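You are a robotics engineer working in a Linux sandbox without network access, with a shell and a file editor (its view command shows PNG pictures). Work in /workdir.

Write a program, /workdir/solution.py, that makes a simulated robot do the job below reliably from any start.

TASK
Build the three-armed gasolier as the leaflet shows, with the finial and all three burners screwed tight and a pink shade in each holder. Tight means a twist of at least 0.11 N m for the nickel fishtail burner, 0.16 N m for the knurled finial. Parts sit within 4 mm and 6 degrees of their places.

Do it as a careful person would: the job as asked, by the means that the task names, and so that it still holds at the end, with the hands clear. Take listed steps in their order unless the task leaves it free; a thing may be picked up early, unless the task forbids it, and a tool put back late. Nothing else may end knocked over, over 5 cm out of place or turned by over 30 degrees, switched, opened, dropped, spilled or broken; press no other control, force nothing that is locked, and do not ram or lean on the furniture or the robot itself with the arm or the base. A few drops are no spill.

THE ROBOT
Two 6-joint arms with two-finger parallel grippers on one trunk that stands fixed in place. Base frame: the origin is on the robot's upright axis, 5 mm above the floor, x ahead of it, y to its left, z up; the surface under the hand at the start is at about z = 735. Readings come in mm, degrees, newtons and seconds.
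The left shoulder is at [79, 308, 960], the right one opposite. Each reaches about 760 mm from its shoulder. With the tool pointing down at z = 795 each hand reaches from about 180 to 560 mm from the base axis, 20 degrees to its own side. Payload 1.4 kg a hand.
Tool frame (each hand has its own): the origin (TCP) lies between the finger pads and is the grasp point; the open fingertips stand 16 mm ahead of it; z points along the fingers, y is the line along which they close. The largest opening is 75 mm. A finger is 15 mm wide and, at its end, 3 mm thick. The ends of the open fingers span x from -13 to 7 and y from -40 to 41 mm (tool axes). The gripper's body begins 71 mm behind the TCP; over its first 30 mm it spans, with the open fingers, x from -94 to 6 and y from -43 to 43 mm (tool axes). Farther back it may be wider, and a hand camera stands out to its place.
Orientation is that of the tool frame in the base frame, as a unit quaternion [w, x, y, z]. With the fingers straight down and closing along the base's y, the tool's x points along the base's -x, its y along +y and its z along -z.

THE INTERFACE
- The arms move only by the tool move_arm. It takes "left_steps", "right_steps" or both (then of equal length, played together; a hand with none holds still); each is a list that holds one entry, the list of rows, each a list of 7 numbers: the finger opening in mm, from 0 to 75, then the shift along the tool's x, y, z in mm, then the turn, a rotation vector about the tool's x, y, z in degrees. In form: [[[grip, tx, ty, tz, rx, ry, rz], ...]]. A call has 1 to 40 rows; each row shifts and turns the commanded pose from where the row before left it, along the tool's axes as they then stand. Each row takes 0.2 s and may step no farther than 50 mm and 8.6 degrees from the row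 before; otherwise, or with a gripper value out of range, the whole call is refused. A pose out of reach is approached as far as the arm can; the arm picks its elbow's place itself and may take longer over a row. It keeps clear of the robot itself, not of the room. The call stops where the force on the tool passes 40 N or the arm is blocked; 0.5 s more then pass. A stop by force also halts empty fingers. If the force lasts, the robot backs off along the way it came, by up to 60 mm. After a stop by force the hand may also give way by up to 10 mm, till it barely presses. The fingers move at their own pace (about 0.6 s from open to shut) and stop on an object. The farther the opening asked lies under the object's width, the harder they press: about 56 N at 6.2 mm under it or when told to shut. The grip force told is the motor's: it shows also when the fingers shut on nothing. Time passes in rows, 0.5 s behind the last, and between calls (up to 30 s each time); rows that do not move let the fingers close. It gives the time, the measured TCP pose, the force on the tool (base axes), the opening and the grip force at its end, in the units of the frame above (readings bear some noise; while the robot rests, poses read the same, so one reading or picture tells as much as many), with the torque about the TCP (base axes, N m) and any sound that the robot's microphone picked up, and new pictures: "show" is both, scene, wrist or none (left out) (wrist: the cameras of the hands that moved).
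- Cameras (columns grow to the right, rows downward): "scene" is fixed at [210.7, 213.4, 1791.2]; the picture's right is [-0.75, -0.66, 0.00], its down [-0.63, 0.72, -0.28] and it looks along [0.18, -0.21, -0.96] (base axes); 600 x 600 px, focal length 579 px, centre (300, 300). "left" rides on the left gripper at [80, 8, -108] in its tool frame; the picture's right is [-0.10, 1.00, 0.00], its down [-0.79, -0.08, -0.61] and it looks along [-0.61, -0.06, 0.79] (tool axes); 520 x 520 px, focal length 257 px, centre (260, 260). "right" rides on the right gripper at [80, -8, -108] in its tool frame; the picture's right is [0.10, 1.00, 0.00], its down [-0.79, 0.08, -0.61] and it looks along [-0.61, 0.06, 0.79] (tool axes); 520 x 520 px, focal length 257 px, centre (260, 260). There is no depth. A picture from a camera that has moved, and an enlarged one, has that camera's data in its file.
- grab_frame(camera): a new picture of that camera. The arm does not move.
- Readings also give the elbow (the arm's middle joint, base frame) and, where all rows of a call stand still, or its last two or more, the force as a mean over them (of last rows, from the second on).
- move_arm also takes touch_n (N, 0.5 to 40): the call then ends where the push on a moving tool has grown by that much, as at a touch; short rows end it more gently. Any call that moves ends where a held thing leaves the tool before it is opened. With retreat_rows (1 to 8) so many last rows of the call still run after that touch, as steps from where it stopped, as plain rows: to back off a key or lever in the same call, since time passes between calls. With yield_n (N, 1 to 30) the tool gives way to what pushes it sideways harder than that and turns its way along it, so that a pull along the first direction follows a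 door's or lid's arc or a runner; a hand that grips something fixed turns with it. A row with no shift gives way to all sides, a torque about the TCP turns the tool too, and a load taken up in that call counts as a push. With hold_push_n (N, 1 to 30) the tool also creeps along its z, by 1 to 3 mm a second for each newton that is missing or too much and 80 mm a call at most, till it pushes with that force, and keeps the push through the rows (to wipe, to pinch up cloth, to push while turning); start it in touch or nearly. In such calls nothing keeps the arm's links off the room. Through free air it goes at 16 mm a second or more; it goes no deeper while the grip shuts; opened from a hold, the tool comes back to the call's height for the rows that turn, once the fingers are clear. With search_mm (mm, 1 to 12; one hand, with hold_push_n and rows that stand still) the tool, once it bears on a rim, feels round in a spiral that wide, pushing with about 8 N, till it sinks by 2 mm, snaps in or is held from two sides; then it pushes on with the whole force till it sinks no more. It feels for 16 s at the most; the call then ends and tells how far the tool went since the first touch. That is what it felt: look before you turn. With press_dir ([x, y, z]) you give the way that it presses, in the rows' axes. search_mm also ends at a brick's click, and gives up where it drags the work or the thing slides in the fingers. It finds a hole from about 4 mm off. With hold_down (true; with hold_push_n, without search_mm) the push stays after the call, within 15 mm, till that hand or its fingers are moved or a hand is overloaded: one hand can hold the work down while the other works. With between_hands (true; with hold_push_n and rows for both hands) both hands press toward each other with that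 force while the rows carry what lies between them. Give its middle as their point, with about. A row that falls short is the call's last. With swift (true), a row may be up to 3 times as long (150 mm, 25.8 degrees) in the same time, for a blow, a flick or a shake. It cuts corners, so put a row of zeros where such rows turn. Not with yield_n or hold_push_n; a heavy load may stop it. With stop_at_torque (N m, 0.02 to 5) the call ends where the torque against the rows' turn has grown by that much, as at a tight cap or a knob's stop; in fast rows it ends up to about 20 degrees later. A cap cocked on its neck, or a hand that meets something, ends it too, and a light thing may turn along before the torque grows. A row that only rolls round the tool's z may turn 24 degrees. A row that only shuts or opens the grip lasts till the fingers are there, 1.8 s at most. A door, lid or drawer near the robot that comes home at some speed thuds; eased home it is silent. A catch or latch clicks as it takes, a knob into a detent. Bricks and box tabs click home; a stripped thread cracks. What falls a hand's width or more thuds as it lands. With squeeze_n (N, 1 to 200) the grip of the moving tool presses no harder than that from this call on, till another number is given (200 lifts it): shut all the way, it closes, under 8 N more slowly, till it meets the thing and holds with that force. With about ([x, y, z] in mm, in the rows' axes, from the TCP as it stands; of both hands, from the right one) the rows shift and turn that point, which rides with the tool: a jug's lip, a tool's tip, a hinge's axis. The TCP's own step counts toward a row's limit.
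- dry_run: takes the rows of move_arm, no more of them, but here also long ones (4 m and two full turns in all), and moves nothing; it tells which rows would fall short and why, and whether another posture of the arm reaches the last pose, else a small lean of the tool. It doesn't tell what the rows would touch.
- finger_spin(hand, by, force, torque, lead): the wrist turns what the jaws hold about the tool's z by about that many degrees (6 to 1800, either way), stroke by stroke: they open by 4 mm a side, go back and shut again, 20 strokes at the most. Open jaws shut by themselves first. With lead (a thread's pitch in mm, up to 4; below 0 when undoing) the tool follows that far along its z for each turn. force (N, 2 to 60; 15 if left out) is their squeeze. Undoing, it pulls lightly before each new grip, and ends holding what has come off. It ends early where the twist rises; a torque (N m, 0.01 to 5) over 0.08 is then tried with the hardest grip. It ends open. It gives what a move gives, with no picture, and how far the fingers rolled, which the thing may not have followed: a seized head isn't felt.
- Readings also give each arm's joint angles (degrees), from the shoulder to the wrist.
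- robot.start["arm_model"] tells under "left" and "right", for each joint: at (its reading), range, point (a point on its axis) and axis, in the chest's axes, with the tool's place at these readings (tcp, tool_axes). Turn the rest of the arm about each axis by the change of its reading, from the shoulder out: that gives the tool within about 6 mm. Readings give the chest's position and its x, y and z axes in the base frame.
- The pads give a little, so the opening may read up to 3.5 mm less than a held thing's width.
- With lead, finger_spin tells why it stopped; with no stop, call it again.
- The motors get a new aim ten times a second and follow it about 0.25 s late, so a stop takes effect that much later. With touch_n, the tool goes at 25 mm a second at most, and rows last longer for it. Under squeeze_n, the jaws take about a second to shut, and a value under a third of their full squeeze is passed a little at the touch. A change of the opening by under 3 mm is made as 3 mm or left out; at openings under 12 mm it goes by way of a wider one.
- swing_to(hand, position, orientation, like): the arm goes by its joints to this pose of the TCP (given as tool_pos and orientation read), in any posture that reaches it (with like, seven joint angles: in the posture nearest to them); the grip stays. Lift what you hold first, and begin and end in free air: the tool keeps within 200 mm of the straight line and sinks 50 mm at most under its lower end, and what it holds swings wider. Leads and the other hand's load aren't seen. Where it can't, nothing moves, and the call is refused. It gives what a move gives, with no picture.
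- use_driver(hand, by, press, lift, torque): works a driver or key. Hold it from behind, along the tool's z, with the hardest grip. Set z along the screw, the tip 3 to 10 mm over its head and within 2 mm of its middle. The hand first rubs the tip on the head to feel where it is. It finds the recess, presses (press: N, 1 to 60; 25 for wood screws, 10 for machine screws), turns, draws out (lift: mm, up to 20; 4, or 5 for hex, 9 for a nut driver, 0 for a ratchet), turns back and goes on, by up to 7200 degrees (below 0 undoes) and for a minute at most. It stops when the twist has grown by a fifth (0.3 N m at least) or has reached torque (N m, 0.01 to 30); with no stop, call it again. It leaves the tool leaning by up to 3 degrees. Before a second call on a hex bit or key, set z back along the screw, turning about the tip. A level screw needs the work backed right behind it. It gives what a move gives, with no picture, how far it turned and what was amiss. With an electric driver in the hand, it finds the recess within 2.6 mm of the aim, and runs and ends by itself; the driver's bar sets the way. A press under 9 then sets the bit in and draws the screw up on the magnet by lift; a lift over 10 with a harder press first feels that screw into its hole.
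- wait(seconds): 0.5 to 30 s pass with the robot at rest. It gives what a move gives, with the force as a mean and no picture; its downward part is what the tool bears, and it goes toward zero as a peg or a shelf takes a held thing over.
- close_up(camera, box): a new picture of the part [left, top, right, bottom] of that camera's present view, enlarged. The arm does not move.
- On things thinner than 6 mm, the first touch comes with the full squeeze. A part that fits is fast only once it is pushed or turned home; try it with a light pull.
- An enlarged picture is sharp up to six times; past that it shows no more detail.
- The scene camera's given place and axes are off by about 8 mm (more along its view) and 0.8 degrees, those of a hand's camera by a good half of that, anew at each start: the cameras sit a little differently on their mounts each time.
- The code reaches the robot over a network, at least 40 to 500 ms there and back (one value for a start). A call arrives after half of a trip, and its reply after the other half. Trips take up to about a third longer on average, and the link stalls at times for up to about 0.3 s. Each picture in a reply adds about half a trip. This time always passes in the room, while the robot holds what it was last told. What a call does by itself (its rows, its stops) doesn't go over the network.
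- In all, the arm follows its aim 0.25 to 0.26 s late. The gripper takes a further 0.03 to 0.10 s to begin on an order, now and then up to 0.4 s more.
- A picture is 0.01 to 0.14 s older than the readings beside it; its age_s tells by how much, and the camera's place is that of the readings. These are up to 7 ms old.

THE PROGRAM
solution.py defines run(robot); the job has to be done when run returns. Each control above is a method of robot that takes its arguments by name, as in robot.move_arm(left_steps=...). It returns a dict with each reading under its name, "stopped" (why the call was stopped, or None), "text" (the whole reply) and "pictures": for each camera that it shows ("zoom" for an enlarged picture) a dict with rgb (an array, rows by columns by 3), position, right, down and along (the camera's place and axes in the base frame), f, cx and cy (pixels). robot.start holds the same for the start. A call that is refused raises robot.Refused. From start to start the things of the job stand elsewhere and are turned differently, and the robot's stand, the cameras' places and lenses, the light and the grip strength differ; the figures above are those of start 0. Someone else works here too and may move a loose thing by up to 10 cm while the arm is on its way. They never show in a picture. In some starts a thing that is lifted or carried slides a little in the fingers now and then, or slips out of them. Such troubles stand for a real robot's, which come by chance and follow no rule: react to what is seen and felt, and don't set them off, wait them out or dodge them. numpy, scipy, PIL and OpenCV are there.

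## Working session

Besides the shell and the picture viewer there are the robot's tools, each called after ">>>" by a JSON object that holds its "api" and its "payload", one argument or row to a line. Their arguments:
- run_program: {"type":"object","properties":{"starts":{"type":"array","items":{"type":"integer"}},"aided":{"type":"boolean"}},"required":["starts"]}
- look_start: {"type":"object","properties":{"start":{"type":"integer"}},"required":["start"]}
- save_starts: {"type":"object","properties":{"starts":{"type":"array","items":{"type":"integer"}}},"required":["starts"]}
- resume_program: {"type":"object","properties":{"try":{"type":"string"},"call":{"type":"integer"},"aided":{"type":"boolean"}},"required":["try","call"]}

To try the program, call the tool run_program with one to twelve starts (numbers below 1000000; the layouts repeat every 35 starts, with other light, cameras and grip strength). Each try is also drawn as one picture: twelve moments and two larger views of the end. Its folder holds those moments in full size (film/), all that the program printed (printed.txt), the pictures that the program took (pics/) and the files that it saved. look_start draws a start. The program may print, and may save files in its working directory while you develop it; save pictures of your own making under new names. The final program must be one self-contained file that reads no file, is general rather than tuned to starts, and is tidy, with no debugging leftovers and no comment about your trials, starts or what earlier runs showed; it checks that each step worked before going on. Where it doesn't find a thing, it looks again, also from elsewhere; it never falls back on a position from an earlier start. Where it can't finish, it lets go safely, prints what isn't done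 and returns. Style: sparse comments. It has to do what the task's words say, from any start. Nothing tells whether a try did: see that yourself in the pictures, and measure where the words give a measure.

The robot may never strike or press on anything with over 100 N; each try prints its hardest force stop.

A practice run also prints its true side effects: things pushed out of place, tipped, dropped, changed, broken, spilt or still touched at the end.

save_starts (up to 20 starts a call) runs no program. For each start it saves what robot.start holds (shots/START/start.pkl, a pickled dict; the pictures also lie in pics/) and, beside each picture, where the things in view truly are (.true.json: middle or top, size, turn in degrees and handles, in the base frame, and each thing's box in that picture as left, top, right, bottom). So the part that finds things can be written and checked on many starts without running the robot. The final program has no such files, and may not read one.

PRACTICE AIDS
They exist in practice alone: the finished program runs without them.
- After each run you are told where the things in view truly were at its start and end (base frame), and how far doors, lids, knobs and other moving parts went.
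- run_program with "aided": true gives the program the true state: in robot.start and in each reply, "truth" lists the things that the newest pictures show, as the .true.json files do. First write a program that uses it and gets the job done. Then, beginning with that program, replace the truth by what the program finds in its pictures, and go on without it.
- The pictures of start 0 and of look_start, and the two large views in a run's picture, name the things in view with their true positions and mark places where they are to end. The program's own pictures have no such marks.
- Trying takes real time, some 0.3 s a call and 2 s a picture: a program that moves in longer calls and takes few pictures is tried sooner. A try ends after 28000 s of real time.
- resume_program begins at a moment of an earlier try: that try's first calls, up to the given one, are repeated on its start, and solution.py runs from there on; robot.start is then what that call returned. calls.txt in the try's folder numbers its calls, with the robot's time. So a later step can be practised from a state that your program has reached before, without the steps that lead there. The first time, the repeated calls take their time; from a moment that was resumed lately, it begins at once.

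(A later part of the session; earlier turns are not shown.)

```bash
cd /workdir && cat src/motion.py
```

```text
# ---- Moving. The soft joints stick; shaking the aim to and fro lets them slide to where they are meant to be.

SHAKE = np.array([0.7, 1.7, -1.5, 1.0, 1.0, 1.2])
JOINT_SAG = np.array([0, -0.04, -0.23, 0.09, 0, 0])
JOINT_GIVE = np.degrees(1e-3 / np.array([80, 80, 80, 10, 10, 10]))  # degrees to the N mm


class Trouble(Exception):
    """A step did not go as planned."""


class Slip(Trouble):
    """The fingers have lost their hold."""


class Blocked(Trouble):
    """There is no clear way; nothing has moved."""


def clearance(world, hand, T, width, load=None, ignore=(), extra=(), alone=False):
    """The room that is left round an arm, and round what it holds, at each of some tool poses."""
    centres, radii = hand.gripper(width)
    tips = np.flatnonzero(centres[:, 2] > 0)
    if load:
        skin = apply(load.local, load.shape.skin(load.shape.radius / 3))
        centres, radii = np.vstack([centres, skin]), np.r_[radii, np.ones(len(skin))]
    links, sizes = hand.balls(hand.solve(T)[0])
    X, r = np.concatenate([apply(T, centres), links[:, 4:]], 1).astype('f4'), np.r_[radii, sizes[4:]]
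    gap = np.minimum(X[..., 2] - world.ground(X, 3) - r, 40)
    if alone:
        gap[:, tips] *= 6  # fingertips may come close to the table
    wide = np.flatnonzero(radii > 12)
    gap[:, wide] = np.minimum(gap[:, wide], np.linalg.norm(X[:, wide, None] - links[:, None, :5], axis=3).min(2)
                              - radii[wide] - sizes[0])
    solids = [(t.shape, t.T) for t in world.things + list(extra)
              if t is not load and t not in ignore and t.kind not in BOARDS]
    solids += [(RACK_SOCKETS, world.one('rack').T)] + [(s, np.eye(4)) for s in TRUNK]
    low, high, room = X.min((0, 1)), X.max((0, 1)), world.room
    for shape, at in solids + [(s, room) for s in FURNITURE]:
        middle = apply(at, shape.middle)
        if np.linalg.norm(middle - np.clip(middle, low, high)) < shape.radius + 80:
            x = (X - at[:3, 3].astype('f4')) @ at[:3, :3].astype('f4')
            out = np.abs(x - shape.middle.astype('f4')) - (shape.high - shape.middle).astype('f4')
            near = np.maximum(np.maximum(out[..., 0], out[..., 1]), out[..., 2]) < gap + r
            if near.any():
                gap[near] = np.minimum(gap[near], shape.distance(x[near]) - r[np.nonzero(near)[1]])
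    if alone:
        return gap.min(1)
    other = world.other(hand)
    (a, ra), (b, rb) = other.gripper(other.width), other.balls()
    a, ra = np.vstack([apply(other.T, a[::3]), b]), np.r_[ra[::3] + 15, rb]
    apart = cdist(X[:, ::2].reshape(-1, 3), a) - ra
    return np.minimum(gap.min(1), (apart.min(1).reshape(len(X), -1) - r[::2] - 10).min(1))


def fill_in(joints, step):
    legs = [np.linspace(a, b, int(np.abs((b - a) * (1, 1, 1, 0.6, 0.5, 0.35)).max() / step) + 2)[1:]
            for a, b in zip(joints, joints[1:])]
    return np.vstack([joints[0]] + legs)


def find_path(world, hand, goal, width):
    """Joint angles on a clear way to a tool pose. What the hand holds stays low and over the table."""
    load, rng = world.held(hand), np.random.default_rng(world.looks)
    start, end, ends = hand.joints, hand.solve(goal)[0], np.array([hand.T, goal])
    tight = np.maximum(clearance(world, hand, ends, width, load), (-np.inf, -1)) - 2

    def lifted(T, z):
        for inward in range(0, 200, 20):
            q, margin = hand.solve(pose(None, inward * unit((hand.parent.place - T[:3, 3]) * (1, 1, 0)))
                                   @ raised(T, max(0, z - T[2, 3])))
            if margin > 1 or q[2] > 70:
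                break
        return np.clip(q, Q_LOW + hand.offset + 1, Q_HIGH + hand.offset - 1)

    def ways():
        yield [start, end]
        for z in ends[:, 2, 3].min() + np.array([25, 50, 75, 100, 130, 160, 200, 250]):
            yield [start, lifted(ends[0], z), lifted(goal, z), end]
        for n in range(200):
            a, b = (lifted(pose(None, rng.normal(size=3) * (n % 2) * 40) @ T, T[2, 3] + rng.uniform(0, 60 + n)) for T in ends)
            via = (a + b) / 2 + rng.normal(size=6) * (1, 1, 1, 1, 1, 2) * (4 + n / 10)
            yield [start, a, np.clip(via, Q_LOW + 8, Q_HIGH - 8), b, end]

    best = -np.inf, None
    for n, way in enumerate(ways()):
        T = hand.poses(fill_in(way, 1.5))
        near = np.linalg.norm(T[:, None, :3, 3] - ends[:, :3, 3], axis=2)
        gap, x = clearance(world, hand, T, width, load), apply(inv(world.room), T[:, :3, 3])[:, 0]
        spare = (gap - np.minimum((tight + 0.15 * near).min(1), 22)).min()
        if load:
            spare = min(spare, (x.min() + 8 - min(x[0], x[-1], TABLE_EDGE + 60)) / 4)
        if spare > best[0] and (gap > np.minimum((tight + 0.1 * np.maximum(near - 40, 0)).min(1), 7)).all():
            best = spare, way
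        if best[0] > -max(n - 6, 0) ** 0.6:
            break
    if best[1] is None:
        raise Blocked('no clear way for the %s hand' % hand.name)
    return best[1]


class Rig:
    """The robot, and what it knows."""

    def __init__(self, robot):
        self.robot, self.world, self.reply = robot, World(), robot.start
        self.world.read(robot.start)
        self.hands = list(self.world.hands.values())
        for hand in self.hands:
            hand.aim, hand.grip, hand.sag, hand.parked = self.reading(hand), 75.0, JOINT_SAG, False

    def reading(self, hand):
        w, x, y, z = self.reply[hand.name + '_orientation']
        return pose(Rotation.from_quat([x, y, z, w]).as_matrix(), self.reply[hand.name + '_tool_pos'])

    def call(self, control, **arguments):
        try:
            self.reply = getattr(self.robot, control)(**arguments)
        except self.robot.Refused as refusal:
            raise Trouble(str(refusal))
        self.world.read(self.reply)
        return self.reply['stopped']

    def aim_afresh(self, hand):
        """Rows count from the commanded pose, which is unknown after a stop; this sets it to where the hand is."""
        hand.aim, hand.weight, hand.sag = self.reading(hand), 0.0, JOINT_SAG
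        with suppress(Trouble):
            self.call('swing_to', hand=hand.name, **{name: list(self.reply[hand.name + key]) for name, key in (
                ('position', '_tool_pos'), ('orientation', '_orientation'), ('like', '_joint angles'))})

    def play(self, hand, joints, weight=None, **options):
        """Sends the arm through these true joint angles, one row each."""
        joints = [q - hand.error(q - hand.offset) for q in joints]
        weights = np.interp(range(len(joints)), (-1, min(4, len(joints) - 1)), (hand.weight, hand.weight if weight is None else weight))
        give = np.outer(weights, np.cross(hand.axes, hand.local[:3, 3] - hand.points)[:, 2] * JOINT_GIVE)
        rows, hand.weight = [], weights[-1]
        for T in arm_frames(hand.name, np.clip(joints + hand.sag + give, Q_LOW, Q_HIGH))[2]:
            whole = step_to(np.zeros(3), inv(hand.aim) @ T)
            for left in range(1 + int(max(np.linalg.norm(whole[:3]) / 49, np.linalg.norm(whole[3:]) / 8.5)), 0, -1):
                step = step_to(np.zeros(3), inv(hand.aim) @ T) / left
                rows.append([hand.grip, *step[:3].round(1).tolist(), *step[3:].round(2).tolist()])
                hand.aim = hand.aim @ pose(rot(rows[-1][4:]), rows[-1][1:4])
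        hand.parked = False
        for first in range(0, len(rows), 40):
            stopped = self.call('move_arm', **{hand.name + '_steps': [rows[first:first + 40]]}, **options)
            held_back = 'out of reach' in self.reply['text']
            if stopped or held_back:
                break
        short = joints[-1] - hand.q
        failed = stopped or np.abs(short).max() > (3 if held_back else 8)
        if failed or held_back:
            log('HELD BACK', short, [l for l in self.reply['text'].split('\n') if 'out of reach' in l])
            self.aim_afresh(hand)
        if failed:
            raise (Slip if 'left the tool' in str(stopped) else Trouble)(stopped or 'the %s arm fell short' % hand.name)
        return short * (not held_back)

    def set_grip(self, hand, width, **options):
        hand.grip = float(np.clip(width, 0, 75))
        if self.call('move_arm', **{hand.name + '_steps': [[[hand.grip] + [0] * 6]]}, **options):
            self.aim_afresh(hand)

    def travel(self, hand, goal, width=None):
        world, opening = self.world, hand.width
        if width is not None and (width < opening or clearance(world, hand, hand.T[None], width)[0] > 3):
            hand.grip = opening = float(width)
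        joints = fill_in(find_path(world, hand, goal, opening), 0.25)
        T = hand.poses(joints)
        turns = np.linalg.norm(rotvec(T[:-1, :3, :3].transpose(0, 2, 1) @ T[1:, :3, :3]), axis=1)
        rows = np.maximum(np.linalg.norm(np.diff(T[:, :3, 3], axis=0), axis=1) / 36, turns / 7.5)
        from_ends = np.minimum(np.cumsum(rows), np.cumsum(rows[::-1])[::-1])
        time = np.cumsum(rows * np.maximum(1, 2.5 - from_ends))
        self.play(hand, joints[1 + np.searchsorted(time, np.linspace(0, time[-1], int(time[-1]) + 2)[1:])])
        if width not in (None, hand.grip):
            self.set_grip(hand, width)

    def glide(self, hand, goal, shake=0.8, free=True, speed=6.0, rows=10, weight=None):
        """Goes straight to a tool pose and settles there. Free means that nothing is touched."""
        start = hand.T
        step = step_to(np.zeros(3), inv(start) @ goal)
        n = int(max(np.linalg.norm(step[:3]), 2 * np.linalg.norm(step[3:])) / speed) + 1
        shares = np.minimum(np.arange(1, n + rows + 2) / n, 1)
        joints, margin = hand.solve(np.array([start @ about(np.zeros(3), s * step) for s in shares]))
        if margin[-1] < -3:
            raise Trouble('out of reach')
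        size = np.r_[np.full(n, shake), np.linspace(shake, min(shake, 0.3), rows), 0]
        short = self.play(hand, joints + np.outer(size * (-1.0) ** np.arange(len(size)), SHAKE), weight)
        if free and shake > 0.6:
            hand.sag = hand.sag + short - 0.7 * np.clip(short, -0.3, 0.3)
            if np.abs(hand.sag - JOINT_SAG).max() > 0.9:
                log('SAG', hand.name, 10 * hand.sag)
                self.aim_afresh(hand)

    def settle(self, hand, goal):
        for near_enough in (0.6, 0.7, 0.8, 1, 1):
            self.glide(hand, goal, rows=12)
            log('off', (hand.T - goal)[:3, 3], 10 * (hand.solve(goal)[0] - hand.joints), 10 * hand.lash, 10 * hand.sag)
            if np.linalg.norm((hand.T - goal)[:2, 3]) < near_enough:
                break

    def look(self, camera, centre=None, size=None, box=None):
        """Studies a new picture: the whole view, or enlarged to show so many mm round a point."""
        world = self.world
        if centre is not None:
            whole, X = self.lenses[camera], apply(inv(world.cameras[camera].T), centre)
            if not whole.shows(X):
                return None
            side = int(np.clip(size * whole.f / X[2], whole.size / 6, whole.size))
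            corner = np.clip(whole.pixels(X) - side / 2, 0, whole.size - side).astype(int)
            box = [*corner.tolist(), *(corner + side).tolist()] if side < 0.9 * whole.size else None
        reply = self.robot.close_up(camera=camera, box=box) if box else self.robot.grab_frame(camera=camera)
        view = world.view(camera, *reply['pictures'].values())
        view.study()
        return view

    @cached_property
    def lenses(self):
        return {name: Picture(p['rgb'], p['f'], (p['cx'], p['cy'])) for name, p in self.robot.start['pictures'].items()}

    def inspect(self, things, cameras=('scene',) + HANDS, around=None):
        """Looks closely at some things with each camera that has a fair sight of them."""
        world = self.world
        for name in sorted(cameras, key=lambda name: np.linalg.norm(world.cameras[name].place - things[0].place)):
            points = np.vstack([apply(t.T, t.shape.skin(t.shape.radius / 4)) for t in things])
            points = points if around is None else points[np.linalg.norm(points - around, axis=1) < 95]
            view = View(world, world.cameras[name], self.lenses[name])
            if view.unhidden(points, [t for t in world.things if t not in things]).mean() > 0.35:
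                middle = (points.min(0) + points.max(0)) / 2
                across = (points - middle) @ turning(UP, unit(middle - view.camera.place))[:, :2]
                self.look(name, middle, max(2.2 * np.linalg.norm(across, axis=1).max() + 30, 130))

    def face(self, hand, point, distance, cost=None, height=110):
        """Takes a hand to where its camera sees a point from about that distance."""
        world, rng, n = self.world, np.random.default_rng(self.world.looks), 4000
        outward = point - hand.parent.place
        heading = np.degrees(np.arctan2(outward[1], outward[0]))
        R = (rot(np.outer(heading + rng.uniform(-30, 30, n), UP)) @ rot(np.outer(rng.uniform(-60, 20, n), (0, 1, 0)))
             @ rot(np.outer(rng.uniform(-130, 130, n), UP)) @ rot(np.outer(rng.uniform(-35, 35, n), (0, 1, 0)))
             @ tool_rotation(0))
        mount, far = world.cameras[hand.name].local, distance * rng.uniform(0.85, 1.5, n)
        rays = unit(np.column_stack([rng.uniform(-0.6, 0.6, n), rng.uniform(-0.75, -0.35, n), np.ones(n)]))
        T = np.tile(np.eye(4), (n, 1, 1))
        T[:, :3, :3], T[:, :3, 3] = R, point - (R @ apply(mount, rays * far[:, None])[..., None])[..., 0]
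        (q, margin), eyes = hand.solve(T), (T @ mount)[:, :3, 3]
        costs = (np.linalg.norm((q - hand.joints) * (1, 1, 1, 0.5, 0.5, 0.4), axis=1) / 150 + far / distance
                 + (cost(T) if cost else unit(point - eyes)[:, 2]))
        order = [i for i in np.argsort(costs) if margin[i] > 5 and T[i, 2, 3] > world.level + height][:150]
        things = [t for t in world.things if t.shape.distance(apply(inv(t.T), point)) > 15]
        order = np.array(order)[clearance(world, hand, T[order], 75) > 30] if order else ()
        for i in islice((i for i in order if world.in_sight(eyes[i], point[None], things, [world.other(hand)])[0]), 3):
            with suppress(Blocked):
                return self.travel(hand, T[i], 75)
        raise Blocked('no place to look from')

    def scan(self, camera, points):
        """Looks over those of these points on the table that a camera can see. Gives the others."""
        world = self.world
        view = View(world, world.cameras[camera], self.lenses[camera])
        left = view.unhidden(points, world.all('leaflet', 'stand', 'shade')) & (unit(points - view.camera.place)[:, 2] < (-0.2 if camera == 'scene' else -0.45))
        hidden = points[~left]
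        while left.any():
            apart = cdist(*[unit(points[left] - view.camera.place)] * 2)
            together = apart * np.linalg.norm(points[left] - view.camera.place, axis=1)[:, None] < 160
            best = np.argmax(together.sum(1) * together[:, apart.sum(1).argmax()])
            self.look(camera, points[left][best], 400)
            left[left] = ~together[best]
        return hidden

    def take_stock(self):
        """Looks over the table, and from nearer where that is not enough, till every part is known."""
        world = self.world
        grid = np.stack(np.meshgrid(np.arange(TABLE_EDGE + 15, 330, 40), np.arange(-560, 560, 40), 20), -1).reshape(-1, 3)
        grid = apply(world.room, grid)
        grid, world.hints, visited = grid[world.at_work(grid)], world.hints[-3:], [np.zeros(3)]
        self.scan('scene', grid)
        unseen = self.scan('right', self.scan('left', grid))
        for _ in range(16):
            for thing in world.loose() + world.all('stand'):
                if thing in world.things and thing.belief < 1.3:
                    self.inspect([thing])
            if not any(map(world.lacking, COUNT)):
                return
            unseen = unseen if len(unseen) else grid
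            leads = [t.place for t in world.loose() if t.belief < 1.3 and world.lacking(t.kind)]
            leads += [point for kind, point in world.hints if world.lacking(kind)]
            leads = np.array([point for point in leads if cdist([point], visited).min() > 40])
            places = leads if len(leads) else unseen
            visited.append(places[(cdist(places, places) < 110).sum(1).argmax()])
            unseen = unseen[np.linalg.norm(unseen - visited[-1], axis=1) > 45]
            hand = min(self.hands, key=lambda h: np.linalg.norm(h.parent.place - visited[-1]))
            with suppress(Trouble):
                self.make_way(hand)
                self.face(hand, visited[-1], 270, height=170)
                self.look(hand.name, visited[-1], 300)
                unseen = self.scan(hand.name, unseen)

    def wake(self):
        """Finds the boards, which give the frame for everything else on the table."""
        world = self.world
        views = [world.view(name, self.robot.start['pictures'][name]) for name in HANDS + ('scene',)]
        for view in views[:2]:
            view.find_fingers()
        for turn in (0, 25, -50):
            if turn:
                for hand in self.hands:
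                    self.play(hand, [hand.joints + (0, 0, 0, 0, 0, turn)])
                views = [world.view(name, self.robot.grab_frame(camera=name)['pictures'][name]) for name in world.cameras]
            if world.find_boards(views):
                for view in views:
                    view.study()
                return
        raise Trouble('the parts boards are not to be seen')

    def park(self, hand, busy=None):
        """Takes a hand to its own side, where it watches the stand, clear of the other hand's next pose."""
        world, other, stand = self.world, self.world.other(hand), self.world.one('stand')

        def outline(hand, T):
            ends = apply(T, [(0, 0, 0), (90, 0, -110), (-90, 0, -70), (-44, 0, -200)])
            return np.concatenate([ends, hand.balls(hand.solve(T)[0])[0][:, 6::2]], 1)

        def crowding(T):
            if busy is None:
                return np.zeros(len(T))
            taken = outline(other, np.array([busy, raised(busy, 70)])).reshape(-1, 3)
            return np.maximum(170 - cdist(outline(hand, T).reshape(-1, 3), taken).reshape(len(T), -1).min(1), 0)

        def cost(T):
            ends = outline(hand, T)[:, :4]
            return (np.maximum(330 - np.linalg.norm((ends - stand.place)[..., :2], axis=2).min(1), 0)
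                    + np.maximum(290 - (SIDE[hand.name] * ends[..., 1]).min(1), 0)
                    + 0.3 * abs(T[:, 2, 3] - world.level - 220) + 2 * crowding(T)) / 30

        if stand and not world.held(hand) and not (hand.parked and crowding(hand.T[None])[0] < 30):
            distance = np.linalg.norm(stand.place - (290, 430 * SIDE[hand.name], 1080))
            self.face(hand, stand.place + 50 * UP, 0.85 * distance, cost, 170)
            hand.parked = True

    def make_way(self, hand, T=None):
        try:
            self.park(self.world.other(hand), T)
        except Blocked:
            with suppress(Blocked):
                self.park(hand)
                self.park(self.world.other(hand), T)
```

```bash
cd /workdir && cat src/plan.py
```

```text
# ---- Planning: by which hands, grasps and stops on the table a part gets to its seat.

Grasp = namedtuple('Grasp', 'T centre width cost angle')
Choice = namedtuple('Choice', 'cost T width way', defaults=[UP])
Step = namedtuple('Step', 'hand grasp goal last cost')
HOVER, HOOK_HOVER = 40.0, 8.0
TIPPING = {'finial': (45, 28, 27), 'burner': (52, 36, 12), 'shade': (60, 45, 8), 'holder': (46, 42, 72), 'cover': (45, 40, 72)}


class Seat(Node):
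    """Where a part belongs; depth is how far it slides on."""

    def __init__(self, kind, parent, local, depth):
        super().__init__(local, parent)
        self.kind, self.depth, self.part, self.done, self.tries = kind, depth, None, False, 0
        self.clear = SHAPES['burner'].high[2] if kind == 'shade' else depth


def grasp_family(centre, width, reaches, angles, yaw=0, lean=0):
    """Reaches say how far the fingertips pass the gripped point, each with its cost."""
    return [Grasp(pose(tool_rotation(yaw, angle, lean), centre) @ pose(None, (0, 0, reach - 15.5)),
                  np.array(centre, float), width, cost, angle) for reach, cost in reaches for angle in angles]


def closes(kind, grasp):
    """Whether the fingers get to the gripped place before they meet some other piece of the part."""
    x = apply(inv(grasp.T), SHAPES[kind].skin(2))
    return all(FINGERS[s].distance(x - (0, s * grasp.width / 2, 0)).min() > -0.6 for s in (1, -1))


@lru_cache(None)
def grasps(kind):
    steep, any_way = range(-50, 61, 10), [-150, -135, *range(-120, 121, 10), 135, 150]
    if kind == 'arm':
        families = [((0, 0, 33), 14.5, [(6, 0)], steep, yaw) for yaw in (0, 180)]
        families += [((22, 0, 31.5), 8.7, [(6 - abs(lean) / 20, 3 + abs(lean) / 60)], steep[::1 + bool(lean)], yaw, lean)
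                     for yaw in (0, 180) for lean in range(-75, 76, 15)]
        families += [((STUD_OUT, 0, 40), 22, [(5, 5)], steep[1::2] if yaw % 180 != 90 else any_way, yaw)
                     for yaw in range(0, 360, 30)]
        return [grasp for family in families for grasp in grasp_family(*family) if closes(kind, grasp)]
    height, width, reaches, angles = {
        'stand': (112, 5.5, [(12, 0)], steep), 'cover': (6.5, 58, [(4.3, 0), (2.3, 1.5)], [*steep, 45, -125, 130]),
        'holder': (12, 51, [(7, 0), (3, 1.5)], [*steep, -125, 130]), 'shade': (38, 57.2, [(9, 0), (3, 1.5)], any_way),
        'finial': (9, 24.1, [(5.5, 0), (2.5, 2)], any_way), 'burner': (21, 19.7, [(5, 0), (2, 2)], any_way)}[kind]
    length = SHAPES[kind].high[2]
    by_its_ends = [grasp for yaw in (90, 270) for lean in (90, -90) if kind in SCREWED
                   for grasp in grasp_family((0, 0, length / 2), length, [(4, 3 + 3 * (kind == 'finial'))], [0], yaw, lean)]
    return grasp_family((0, 0, height), width, reaches, angles) + by_its_ends


def miss(part, T):
    """How far a part is from a pose: across, above, and in degrees."""
    step = step_to(np.zeros(3), inv(part.nearest(T)) @ part.T)
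    return np.array([np.hypot(*step[:2]), step[2], np.linalg.norm(step[3:])])


def levelled(T):
    """The same pose of a round part, with its y axis level."""
    y = unit(np.cross(UP, T[:3, 2]) + [0, 1e-7, 0])
    return pose(np.column_stack([np.cross(y, T[:3, 2]), y, T[:3, 2]]), T[:3, 3])


def tipped(kind, grasp):
    """A part that is held at a flat angle is let go on the edge of its foot, and rights itself."""
    camera_side, wedge_side, most = TIPPING.get(kind, (0, 0, 0))
    angle = np.clip(grasp.angle - np.clip(grasp.angle, -wedge_side, camera_side), -most, most)
    return resting(kind, rot([0, angle, 0]), np.zeros(3)), abs(angle) / 10


def resting(kind, R, spot):
    shape = SHAPES[kind]
    return pose(R, spot - R @ shape.middle * (1, 1, 0) - (shape.corners @ R[2]).min() * UP)


def rate_poses(world, hand, T, widths, lift, **more):
    """The cost of working at each tool pose and rising from it, and the best of some openings there."""
    margin = np.minimum(hand.solve(T)[1], hand.solve(raised(T, lift))[1] + 1)
    costs, best = np.full(len(T), np.inf), np.zeros(len(T))
    live = (margin > 2) & (T[:, 2, 2] < -0.2)
    for extra, width in enumerate(widths):
        centres, radii = hand.gripper(width)
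        i = np.flatnonzero(live)
        i = i[(T[i, 2, :3] @ centres.T + T[i, 2, 3:] - radii).min(1, initial=np.inf) > world.level]
        gap = np.full(len(i), np.inf)
        for height in (0, 0.4 * lift, lift):
            if len(i):
                gap = np.minimum(gap, clearance(world, hand, raised(T[i], height), width, alone=True, **more))
                i, gap = i[gap > 0.5], gap[gap > 0.5]
        cost = 0.5 * extra + 3 / (margin[i] - 1) + 5 / gap + 2 * (1 + T[i, 2, 2])
        best[i[cost < costs[i]]], costs[i] = width, np.minimum(cost, costs[i])
        live[i[gap > 4]] = False
    return costs, best


def choices(world, hand, kind, at, among=None, lift=HOVER, setting=False, step=15, **more):
    """For each grasp, the best tool pose at which to take or leave a part that has this pose."""
    among = among or grasps(kind)
    at, turns = (levelled(at), spins(step)) if kind in ROUND else (at, spins(360))
    lean = [tipped(kind, g) if setting and at[2, 2] > 0.99 else (np.eye(4), 0) for g in among]
    T = at @ turns @ np.array([L @ g.T for g, (L, _) in zip(among, lean)])[:, None]
    costs, widths = np.zeros((2, *T.shape[:2]))
    for width in {g.width for g in among}:
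        same = np.array([g.width == width for g in among])
        rated = rate_poses(world, hand, T[same].reshape(-1, 4, 4), (min(width + 20, 75), width + 8), lift, **more)
        costs[same], widths[same] = np.reshape(rated, (2, same.sum(), -1))
    return [Choice(c.min() + extra, t[c.argmin()], w[c.argmin()]) for c, t, w, (_, extra) in zip(costs, T, widths, lean)]


def inward(part):
    return unit(((360, np.copysign(220, part.place[1]), 0) - part.place) * (1, 1, 0))


def hooks(part):
    """Grasps of no width: the shut fingertips stand behind a part, in it or on it, to drag it inward."""
    corners, way = apply(part.T, part.shape.corners), inward(part)
    length, found = ((part.place - corners) @ way).max(), []
    for back, cost in ((length + 9, 0), (0.8 * length, 8), (0.2 * length, 16 * (part.kind != 'holder'))):
        above = np.r_[(part.place - back * way)[:2], corners[:, 2].min() + 100]
        depth = min(part.shape.hit(apply(inv(part.T), above[None]), -part.T[None, 2, :3], np.inf)[0], 100)
        tips = above - (depth - HOOK_HOVER) * UP
        found += [g._replace(T=inv(part.T) @ g.T, centre=apply(inv(part.T), tips)) for lean in (-50, -25, 0, 25, 50)
                  for yaw in range(0, 360, 60) for g in grasp_family(tips, 0, [(0, cost)], (-24, 0, 24, 45), yaw, lean)]
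    return found


def awkward_grasp(world, part, among):
    """For a part at the edge of reach: a hand, a grasp that may be askew and off the middle, and a slanting way out."""
    table = [np.array(column) for column in zip(*among)]

    def unpack(x):
        G, centres, widths, costs, _ = (column[((x[0] + 1) / 2.001 * len(among)).astype(int)] for column in table)
        skew, aside = np.minimum(500 / (widths + 1), 25), x[1] * np.where(widths > 40, 0.25 * widths, 1.5)
        R = G[:, :3, :3] @ rot(np.column_stack([x[2] * skew, x[3] * 12, x[4] * skew])) @ G[:, :3, :3].transpose(0, 2, 1)
        G[:, :3, 3] -= centres
        G[:, :3], centres[:, 0] = R @ G[:, :3], centres[:, 0] + aside
        G[:, :3, 3] += centres
        T = G.copy()
        T[:, :3] = rot(np.outer(x[5] * 200 * (part.kind in ROUND) * (widths > 0), UP)) @ G[:, :3]
        return G, centres, widths, costs / 2 + (3, 2, 0, 2) @ x[1:5] ** 2, part.T @ T, unit(np.insert(2.5 * x[6:].T, 2, 1, 1))

    def cost(x, hand):
        _, _, widths, costs, T, ways = unpack(x)
        out = np.repeat(T[:, None], 3, 1)
        out[..., :3, 3] += ways[:, None] * [[0], [0.4 * HOVER], [HOVER]]
        gap = hand.solve(out)[1] + 1
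        for width in set(widths):
            same = widths == width
            room = clearance(world, hand, out[same].reshape(-1, 4, 4), width and width + 10, alone=True)
            gap[same] = np.minimum(gap[same], room.reshape(-1, 3))
        for mm in () if widths.any() else (18, 36):
            gap[:, 0] = np.minimum(gap[:, 0], clearance(world, hand, raised(T, mm, inward(part)), 0, ignore=[part], alone=True) - 4)
        return costs + 8 / (np.maximum(gap.min(1), 0) + 1) - ways[:, 2] + (20 - 5 * np.minimum(gap, 0).sum(1)) * (gap.min(1) < 0)

    found = {hand: differential_evolution(cost, [(-1, 1)] * 8, [hand], maxiter=80, popsize=50, seed=world.looks,
                                          polish=False, updating='deferred', vectorized=True)
             for hand in world.hands.values() if np.linalg.norm((hand.parent.place - part.place)[:2]) < 780}
    hand = min(found, key=lambda hand: found[hand].fun, default=None)
    log('awkward', [(r.fun, r.x) for r in found.values()])
    if not hand or found[hand].fun > 25:
        return None
    G, centre, width, own, T, way = (column[0] for column in unpack(found[hand].x[:, None]))
    return hand, Grasp(G, centre, width, own, np.degrees(np.arctan2(G[0, 2], -G[2, 2]))), Choice(own, T, width and width + 10, way)


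def swing(world, hand, seat, held):
    """The tool pose from which the longest clear clockwise stroke round a screw begins, and its degrees."""
    T = seat.T @ spins(10)[::-1] @ held
    clear = rate_poses(world, hand, T, [36], seat.depth + 15, ignore=[seat.part])[0] < 4
    runs = [np.argmin(np.roll(clear, -i)) for i in range(len(T))]
    return T[np.argmax(runs)], 10.0 * (max(runs) - 1)


def screw_grasp(world, seat):
    """The hand and grasp that give a long stroke round a screwed part, with the tool as straight as may be."""
    above, best = max(miss(seat.part, seat.T)[1], 0), (-np.inf, None, None, None)
    for hand in world.hands.values():
        for grasp in grasps(seat.kind):
            if abs(grasp.angle) <= 40 and not grasp.cost:
                T, degrees = swing(world, hand, seat, raised(grasp.T, above))
                if degrees > 35:
                    best = max(best, (degrees - 3 * abs(grasp.angle), hand, grasp, T), key=lambda option: option[0])
    if best[1] is None:
        raise Trouble('no room to turn the %s' % seat.kind)
    return best[1:]


def free_spots(world, part, keep_off):
    """Level places with room round them, away from some points: first for both hands, then for each."""
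    x = np.stack(np.meshgrid(np.arange(TABLE_EDGE + 55, 200, 12), np.arange(-500, 400, 12), 0), -1).reshape(-1, 3)
    x, size = apply(world.room, x), min(part.shape.radius, 35 + 15 * (part.kind == 'arm'))
    x[:, 2] = world.ground(x, size + 5)
    taken = [apply(t.T, t.shape.skin(20)) for t in world.all('leaflet', 'nipple', *COUNT) if t is not part]
    taken = np.vstack(taken + [keep_off, apply(world.one('rack').T, RACK_SOCKETS.skin(20))])
    room = cKDTree(taken[:, :2]).query(x[:, :2])[0] - size
    fit = (x[:, 2] == world.ground(x, -size - 5)) & (room > 20) & (PLATE.distance(x + 90 * UP) > 88)
    x, crowding = x[fit], 1500 / room[fit]
    reach = np.array([np.linalg.norm((x - h.parent.place)[:, :2], axis=1) for h in world.hands.values()])
    spots, near = [], np.linalg.norm(x - part.place, axis=1) / 6
    for cost in (reach.max(0), abs(reach[0] - 310) + near, abs(reach[1] - 310) + near,
                 np.maximum(reach[0] - 140, reach[1]), np.maximum(reach[0], reach[1] - 140), reach.max(0)):
        if len(x):
            spots.append(x[np.argmin(cost + crowding)])
            crowding = crowding + 200 * (np.linalg.norm(x - spots[-1], axis=1) < 45)
    return spots


def next_step(world, part, seat, keep_off, shunned, aside=False):
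    """The first move of the cheapest way to the seat. Aside asks for a way that begins with a stop on the table."""
    kind, hands, among = part.kind, list(world.hands.values()), grasps(part.kind)

    def costs(at, **more):
        return np.array([[c.cost for c in choices(world, hand, kind, at, **more)] for hand in hands])

    def stop(R, spot):
        at = resting(kind, R, spot)
        more = dict(ignore=[part], extra=[Thing(kind, at)], step=30 if R[2, 2] > 0.9 else 180)
        taking = costs(at, **more)
        leaving = costs(at, setting=True, **more) if R[2, 2] > 0.9 and kind in TIPPING else taking
        return at, taking, leaving + (R[2, 2] < 0.9) + 3 * (kind == 'arm' or kind in SCREWED and R[2, 2] > 0.9)

    own = 3 + np.array([[g.cost + sum(0.5 + 2 * np.exp(-4 * np.sum((g.T - old.T)[:3, :3] ** 2))
                                      for h, p, old in shunned if h is hand and p.kind == kind)
                         for g in among] for hand in hands])
    never = np.full(own.shape, np.inf)
    seated = costs(seat.T, lift=seat.clear + 15, ignore=[part, seat.part], extra=[Thing(kind, seat.T)])
    nodes, spots = [(part.T, costs(part.T), never), (seat.T, never, seated)], None
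    lying = min(rest_turns(kind), key=lambda R: np.linalg.norm(R[2] - (part.T if kind == 'arm' else levelled(part.T))[2, :3]))
    if kind in ('finial', 'shade') and lying[2, 2] < 0.9:
        lying = rest_turns(kind)[1]
    for enough in (9.5, 15, np.inf):
        links = np.array([[taking + own + leaving for _, _, leaving in nodes] for _, taking, _ in nodes])
        links[0, 1] += np.inf if aside else 0
        to_go = np.where(np.arange(len(nodes)) == 1, 0, np.inf)
        for _ in range(3):
            to_go = np.minimum(to_go, (links.min((2, 3)) + to_go).min(1))
        total = links[0] + to_go[:, None, None]
        if total.min() < enough:
            node, hand, grasp = np.unravel_index(total.argmin(), total.shape)
            return Step(hands[hand], among[grasp], nodes[node][0], node == 1, total.min())
        if spots is None:
            spots = free_spots(world, part, keep_off)
            yaws = range(0, 360, 90) if kind == 'arm' else [0]
            nodes += [stop(rot([0, 0, a]) @ rest_turns(kind)[0], spot) for spot in spots for a in yaws]
        elif lying[2, 2] < 0.9 and enough < np.inf:
            nodes += [stop(rot([0, 0, a]) @ lying, spot) for spot in spots[:3] for a in range(0, 360, 45)]
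    return None


def stand_site(world, seats):
    """A pose for the stand at which the hands can work straight down on every screw, and few parts are in the way."""
    stand, room = world.one('stand'), world.room
    sites = np.array([stand.T] + [pose(rot([0, 0, a]) @ stand.T[:3, :3], apply(room, (x, y, 0)))
                                  for x in range(-100, 90, 15) for y in range(-75, 76, 15) for a in range(-60, 61, 15)])
    screws = apply(sites, [apply(inv(stand.T), s.place) for s in seats if s.kind in SCREWED])
    reach = np.min([np.linalg.norm((screws - h.parent.place)[..., :2], axis=2) for h in world.hands.values()], 0)
    ahead, moved = apply(inv(room), screws)[..., 0], np.linalg.norm(sites[:, :3, 3] - stand.T[:3, 3], axis=1)
    over = np.stack([reach - 445, 235 - reach, TABLE_EDGE + 70 - ahead, ahead - 150, 250 - screws[..., 0]])
    costs = (np.maximum(over, 0) ** 2).sum((0, 2)) / 150 + moved / 150 + 2 * (moved > 0)
    costs += 1 - sites[:, :3, 0] @ stand.T[:3, 0]
    foot = np.vstack([stand.shape.corners[::5], apply(world.one('nipple').local, SHAPES['nipple'].corners)])
    costs[1:] += 1000 * (world.ground(apply(sites[1:], foot), 8).max(1) > world.level)
    for part in world.loose():
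        apart = np.linalg.norm((sites[:, :3, 3] - part.place)[:, :2], axis=1) - part.shape.radius
        costs += 6 * (apart < 85) if part.kind == 'arm' else np.clip((150 - apart) / 60, 0, 1)
    return sites[costs.argmin()]


def seats_of(stand):
    """All seats, in the leaflet's order."""
    arms = [Seat('arm', stand, S, SOCKET_TOP - SOCKET_FLOOR) for S in SOCKETS]
    hub, cup = SOCKET_FLOOR + BLOCK_TOP, STUD_FLOOR + HOLDER_FLOOR
    on_rod = [Seat(kind, stand, pose(None, z * UP), ROD_TOP - z) for kind, z in (('cover', hub), ('finial', hub + COVER_TOP))]
    return arms + on_rod + [
        Seat(kind, arm, pose(None, (STUD_OUT, 0, z)), depth)
        for kind, z, depth in (('holder', STUD_FLOOR, STUD_TOP - STUD_FLOOR), ('burner', cup, STUD_TOP - cup), ('shade', cup, 12))
        for arm in arms]
```

```bash
cd /workdir && cat src/skills.py
```

```text
# ---- Handling the parts.

SQUEEZE = {'stand': 200, 'arm': 200, 'cover': 200, 'finial': 200, 'holder': 40, 'burner': 200, 'shade': 30}
STAND_WEIGHT, PRESS = 11.0, 5.5
PECKS = [(r * np.cos(2.2 * i), r * np.sin(2.2 * i)) for i, r in enumerate((0, 0, 0, 1.3, 1.3, 1.3, 0, 2, 2.3, 2.6, 3, 3))]
LEAD, TIGHT = {'finial': 1.0, 'burner': 1.25}, {'finial': 0.16, 'burner': 0.11}


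def present_grasp(part):
    T = inv(part.local)
    if part.kind in ROUND:
        T = pose(rot([0, 0, np.degrees(np.arctan2(T[0, 1], T[1, 1]))])) @ T
    return part.grasp._replace(T=T)


def screwed(seat, T, degrees):
    return seat.T @ pose(rot([0, 0, -degrees]), -degrees / 360 * LEAD[seat.kind] * UP) @ inv(seat.T) @ T


class Fitter(Rig):
    def tool_for(self, part, T):
        return part.nearest(T) @ inv(part.local)

    def check_on(self, hand, thing, *more):
        """Looks whether a thing is still where it was, and at what lies round it."""
        before, was = self.world.looks, thing.T
        self.look(hand.name, thing.place, 330)
        self.inspect([thing, *more])
        if thing.parent and thing.missed <= before:
            return miss(thing, was)[0] < 15
        if thing.seen <= before or thing not in self.world.things:
            thing.missed, thing.belief = self.world.looks, thing.belief - 0.8
            raise Trouble('the %s is not where it was' % thing.kind)
        across, above, turned = miss(thing, was)
        return np.hypot(across, above) < 15 and turned < 12

    def reach_for(self, hand, part, T, width, way=UP):
        """Brings the open fingers to either side of a part."""
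        world, local = self.world, inv(part.T) @ T
        self.make_way(hand, T)
        self.travel(hand, raised(T, HOVER, way), width)
        if not self.check_on(hand, part):
            raise Trouble('the %s has moved' % part.kind)
        if clearance(world, hand, np.array([raised(part.T @ local, z, way) for z in (0, 15)]), width, alone=True).min() < -1.5:
            raise Trouble('no room to grip the %s' % part.kind)
        for height, near_enough, most in ((0.7 * HOVER, 4, 18), (0, 1.3, 12)):
            for shake in (0.6, 0.65, 0.65):
                self.glide(hand, raised(part.T @ local, height, way), shake + 0.2 * bool(height), speed=4, rows=7)
                self.inspect([part], [hand.name])
                off = step_to(hand.place, raised(part.T @ local, height, way) @ inv(hand.T))
                if np.linalg.norm(off[:3]) > most or np.linalg.norm(off[3:]) > 15 or part not in world.things:
                    raise Trouble('the %s has moved' % part.kind)
                if np.linalg.norm(off[:3]) < near_enough:
                    break

    def take(self, hand, part, grasp, choice):
        world = self.world
        self.reach_for(hand, part, *choice[1:])
        self.set_grip(hand, 0, squeeze_n=SQUEEZE[part.kind])
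        if not -6 < hand.width - grasp.width < 6:
            self.set_grip(hand, choice.width)
            world.loosen(part, (3, 3, 3, 8, 8, 8))
            raise Trouble('the %s was not gripped' % part.kind)
        world.attach(part, hand)
        centre = apply(part.local, grasp.centre)
        part.local, part.grasp, part.match = pose(None, (0, -centre[1], 0)) @ part.local, grasp, 0.0
        world.loosen(part, (0.7, 0.5, 0.7, 1.5, 1.5, 1.5), hand.T @ pose(None, centre))

    def rise(self, hand, by=HOVER, way=UP):
        by = max((z for z in np.linspace(0, by, 9) if hand.solve(raised(hand.T, z, way))[1] > -2), default=0)
        self.glide(hand, raised(hand.T, by, way), 0.5, speed=4, rows=1, weight=0.0)

    def pick(self, part, hand, grasp, choice):
        self.take(hand, part, grasp, choice)
        self.rise(hand, way=choice.way)
        self.feel(hand, part)
        self.inspect([part])

    def drag(self, part, hand, choice):
        """Draws a part along the table with the shut fingertips, pressing if they stand on it."""
        world, way = self.world, inward(part)
        self.reach_for(hand, part, *choice[1:])
        tips = apply(hand.T, [(0, 0, 15.5)])
        on_top = tips[0, 2] > world.ground(tips)[0] + HOOK_HOVER + 6
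        T = raised(hand.T, -HOOK_HOVER if on_top else -HOOK_HOVER / 2)
        lane = clearance(world, hand, np.array([raised(hand.T, mm, way) for mm in range(10, 65, 5)]), 0, ignore=[part], alone=True)
        far = 5 + 5 * np.cumprod(lane > 2).sum()
        self.glide(hand, T, 0.5, False, 1.5, 6, -PRESS * on_top)
        self.glide(hand, raised(T, far, way), 0.5, False, 2, 2)
        world.put(part, None, raised(part.T, far - 5, way), (9, 9, 2, 4, 4, 0))
        self.rise(hand)
        self.check_on(hand, part)

    def feel(self, hand, part):
        """Makes sure that a part is still held, and allows for its sliding."""
        if hand.width < 0.25 * part.grasp.width:
            raise Trouble('the %s has slipped out' % part.kind)
        self.world.slide(part, 0.06)

    def room_for(self, hand, part, goal, lift=HOVER, seat=None):
        """The tool's pose and opening for leaving a held part at a pose."""
        return choices(self.world, hand, part.kind, goal, [present_grasp(part)], lift - 10, not seat, ignore=[part])[0]

    def carry(self, hand, part, goal, lift=HOVER, seat=None):
        choice = self.room_for(hand, part, goal, lift, seat)
        if np.isinf(choice.cost):
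            raise Trouble('no room to leave the %s' % part.kind)
        self.make_way(hand, choice.T)
        self.travel(hand, raised(choice.T, lift))
        self.feel(hand, part)
        return choice

    def let_go(self, hand, part, width, parent=None):
        self.world.attach(part, parent)
        self.world.loosen(part, (1, 1, 1.5, 2, 2, 2))
        self.set_grip(hand, width)

    def set_down(self, hand, part, goal):
        world = self.world
        choice = self.carry(hand, part, goal)
        self.look(hand.name, goal[:3, 3], 330)
        self.inspect([part])
        corners = apply(choice.T @ part.local, part.shape.corners)
        T = raised(choice.T, world.ground(goal[None, :3, 3])[0] - corners[:, 2].min())
        if clearance(world, hand, raised(T, 3)[None], hand.width, part, alone=True)[0] < 0:
            raise Trouble('no room to leave the %s' % part.kind)
        self.glide(hand, raised(T, 10), rows=6)
        self.glide(hand, raised(T, -1.5), 0.5, False, 2, 5)
        self.set_grip(hand, hand.width + 6)
        self.let_go(hand, part, choice.width)
        self.rise(hand)
        world.put(part, None, part.nearest(goal), (4, 4, 2, 4, 4, 4))
        part.searches, part.belief, part.match = 0, 2.0, 0.45
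        self.check_on(hand, part)

    def look_from_aside(self, hand, part, point):
        """Doubts how a part sits in the fingers, and brings the other camera near, across the first one's sight."""
        world, other = self.world, self.world.other(hand)
        sights = unit([point - world.cameras[h.name].place for h in self.hands])

        def cost(T):
            sight = unit(point - (T @ world.cameras[other.name].local)[:, :3, 3])
            return 2 * ((sight @ sights.T) ** 4).sum(1) + 2 * abs(sight[:, 2])

        world.slide(part, 0.5)
        with suppress(Blocked):
            self.face(other, point, 260, cost)

    def insert(self, hand, part, seat):
        """Lines a held part up over its seat and lowers it on. Gives the opening with which to leave it."""
        world, base = self.world, seat.parent
        over = lambda height, x=0, y=0: seat.T @ pose(None, (x, y, seat.depth + height))
        for _ in range(3):
            choice = self.carry(hand, part, seat.T, seat.clear + 25, seat)
            if self.check_on(hand, base, part) and miss(part, seat.T)[2] < 15:
                break
        if seat.clear > seat.depth:
            self.glide(hand, self.tool_for(part, raised(seat.T, seat.clear + 8)), rows=6)
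        for n, aside in enumerate(PECKS):
            for _ in range(3):
                self.glide(hand, self.tool_for(part, over(6)), rows=6, weight=0.0)
                if n in (2, 6) or part.match < 0.36:
                    self.look_from_aside(hand, part, over(0)[:3, 3])
                self.feel(hand, part)
                self.inspect([part, base], around=over(0)[:3, 3])
                across, _, turned = miss(part, over(6))
                log('miss', miss(part, over(0)), '%.2f' % part.match, np.sqrt(np.diag(world.covariance(part, base))))
                if across < 3 and turned < 2 and part.match > 0.36:
                    break
                if turned > 20 or np.isinf(self.room_for(hand, part, seat.T, 25, seat).cost):
                    raise Trouble('the %s has slid in the fingers' % part.kind)
            if part.match < 0.3:
                raise Trouble('the %s cannot be made out in the fingers' % part.kind)
            self.settle(hand, self.tool_for(part, over(3, *aside)))
            self.glide(hand, self.tool_for(part, over(-2, *aside)), 0.55, False, 1.2, 1)
            self.glide(hand, self.tool_for(part, over(-2, *aside)), 0.75, False, 10, 12, -PRESS)
            world.jolt(0.3)
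            log('peck', miss(part, over(0)), self.reply[hand.name + '_wrist_force'])
            if miss(part, over(0))[1] < -2.5:
                home = over(-7 if part.kind in SCREWED else -seat.depth - 2.5)
                self.glide(hand, self.tool_for(part, home), 0.6, False, 2.5, 8, 0.0)
                log('home', miss(part, seat.T), self.reply[hand.name + '_wrist_force'])
                if miss(part, over(0))[1] < -5:
                    return choice.width
        raise Trouble('the %s does not go on' % part.kind)

    def roll(self, hand, seat, start, degrees, shake=0.55, weight=0.0):
        """Turns the tool clockwise round a screw, following its thread."""
        T = np.array([screwed(seat, start, a) for a in np.linspace(0, degrees, int(abs(degrees) / (8 - 2 * shake)) + 2)])
        size = np.r_[np.full(len(T) - 1, shake), 0] * (-1.0) ** np.arange(len(T))
        self.play(hand, hand.solve(T)[0] + np.outer(size, SHAKE), weight)

    def regrip(self, hand, seat, grasp, squeeze):
        """Opens, rolls back and grips the screwed part again. Gives the tool's pose and the stroke's length."""
        world, part, before = self.world, seat.part, self.world.looks
        if hand.grip == 0:
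            self.set_grip(hand, grasp.width + 12)
        world.loosen(part, (0.1, 0.1, 0.4, 0.3, 0.3, 0))
        world.jolt(0.5)
        for camera in (hand.name, world.other(hand).name, 'scene'):
            if part.seen <= before:
                self.inspect([part, seat.parent], [camera], part.place)
        across, above, turned = miss(part, seat.T)
        log('stroke', miss(part, seat.T), part.seen > before, truth_of(part.kind, part.place))
        if across > 3 or turned > 10 or above > seat.depth + 1:
            raise Trouble('the %s is not on its thread' % part.kind)
        T, degrees = swing(world, hand, seat, raised(grasp.T, max(above, 0)))
        if degrees < 30:
            raise Trouble('no room to turn the %s' % part.kind)
        back = (rotvec(T[:3, :3] @ hand.T[:3, :3].T)[2] + 60) % 360 - 60
        self.roll(hand, seat, screwed(seat, raised(T, 1), back), -back, 0.3)
        self.glide(hand, T, 0.7, rows=6)
        self.set_grip(hand, 0, squeeze_n=squeeze)
        if abs(hand.width - grasp.width) > 3.5:
            raise Trouble('the %s was not gripped' % part.kind)
        return T, degrees

    def run_down(self, hand, seat, grasp):
        """Turns a part down its thread with a grip that slips before it can turn the stand."""
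        part, heights = seat.part, []
        for stroke in range(70):
            T, degrees = self.regrip(hand, seat, grasp, 20)
            heights.append(miss(part, seat.T)[1])
            descent = degrees / 360 * LEAD[seat.kind]
            strokes_to_the_turn = int(540 / degrees) + 1
            if heights[-1] < 0.2 or stroke > strokes_to_the_turn and heights[-1 - strokes_to_the_turn] < heights[-1] + 0.5:
                break
            try:
                self.roll(hand, seat, T, degrees, weight=-2.5 * (stroke == 0))
            except Slip:
                break
            finally:
                log('rolled', degrees, self.reply[hand.name + '_wrist_force'], self.reply[hand.name + '_wrist_torque'])
            if hand.weight:
                self.glide(hand, screwed(seat, T, degrees), 0.55, False, rows=4, weight=0.0)
            part.local = part.local @ pose(None, -min(descent, heights[-1]) * UP)
        if heights[-1] > 2.5:
            self.back_off(hand, seat, grasp)
            raise Trouble('the %s does not run down its thread' % part.kind)

    def back_off(self, hand, seat, grasp):
        """Undoes a part by a stroke, in case it sits cocked on its thread."""
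        T, degrees = self.regrip(hand, seat, grasp, 200)
        self.set_grip(hand, grasp.width + 12)
        self.roll(hand, seat, T, degrees)
        self.set_grip(hand, 0)
        self.roll(hand, seat, screwed(seat, T, degrees), -degrees)

    def screw_tight(self, hand, seat, grasp):
        """Turns on by degrees, with the full grip, till the wrist feels well over the twist that is asked."""
        world, tight, twists = self.world, TIGHT[seat.kind], [0, 0]
        stand = world.one('stand')
        was = stand.T
        while len(twists) < 70:
            (T, degrees), angle = self.regrip(hand, seat, grasp, 200), 0
            with suppress(Slip):
                while angle < degrees:
                    angle = min(angle + (11 if twists[-1] > 0.4 * tight else 18), degrees)
                    self.glide(hand, screwed(seat, T, angle), 0.6, False, 12, 6)
                    twists.append(seat.T[:3, 2] @ self.reply[hand.name + '_wrist_torque'])
                    felt = np.convolve(twists, np.ones(3) / 3, 'valid')
                    if felt[-1] > 0.6 * tight:
                        world.jolt(1)
                        self.inspect([stand], [hand.name])
                    log('twist', twists[-1].round(2), miss(stand, was), truth_of(seat.kind, seat.place))
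                    if felt[-1] > tight + 0.065 or (felt > tight + 0.02).sum() > 5 or (felt.max() > tight + 0.02
                                                                                       and miss(stand, was)[2] > 4):
                        return self.set_grip(hand, hand.width + 14)
            twists.append(twists[-1])
        raise Trouble('the %s does not get tight' % seat.kind)

    def move_stand(self, site):
        world, stand = self.world, self.world.one('stand')
        T = np.array([stand.T @ turn @ g.T for g in grasps('stand') for turn in spins(15)])
        shift = step_to(np.zeros(3), inv(stand.T) @ site)
        stops = [stand.T @ about(np.zeros(3), share * shift) @ inv(stand.T) for share in (0.5, 1)]
        costs = np.array([rate_poses(world, hand, T, [30], HOVER)[0]
                          + sum(rate_poses(world, hand, stop @ T, [30], HOVER, ignore=[stand])[0] for stop in stops)
                          for hand in self.hands])
        if np.isinf(costs.min()):
            raise Trouble('no room to grip the stand')
        hand = self.hands[costs.min(1).argmin()]
        self.take(hand, stand, grasps('stand')[0], Choice(0, T[costs.min(0).argmin()], 30))
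        self.glide(hand, self.tool_for(stand, raised(stand.T, 5)), 0.6, False, 1, 8, STAND_WEIGHT)
        self.glide(hand, self.tool_for(stand, raised(site, 5)), 0.75, False, 5, 10)
        log('stand', miss(stand, site), self.reply[hand.name + '_wrist_force'], truth_of('stand', stand.place))
        self.glide(hand, self.tool_for(stand, raised(site, -1)), 0.6, False, 1, 8, 0.0)
        self.let_go(hand, stand, 30)
        self.rise(hand)
        self.check_on(hand, stand)
```

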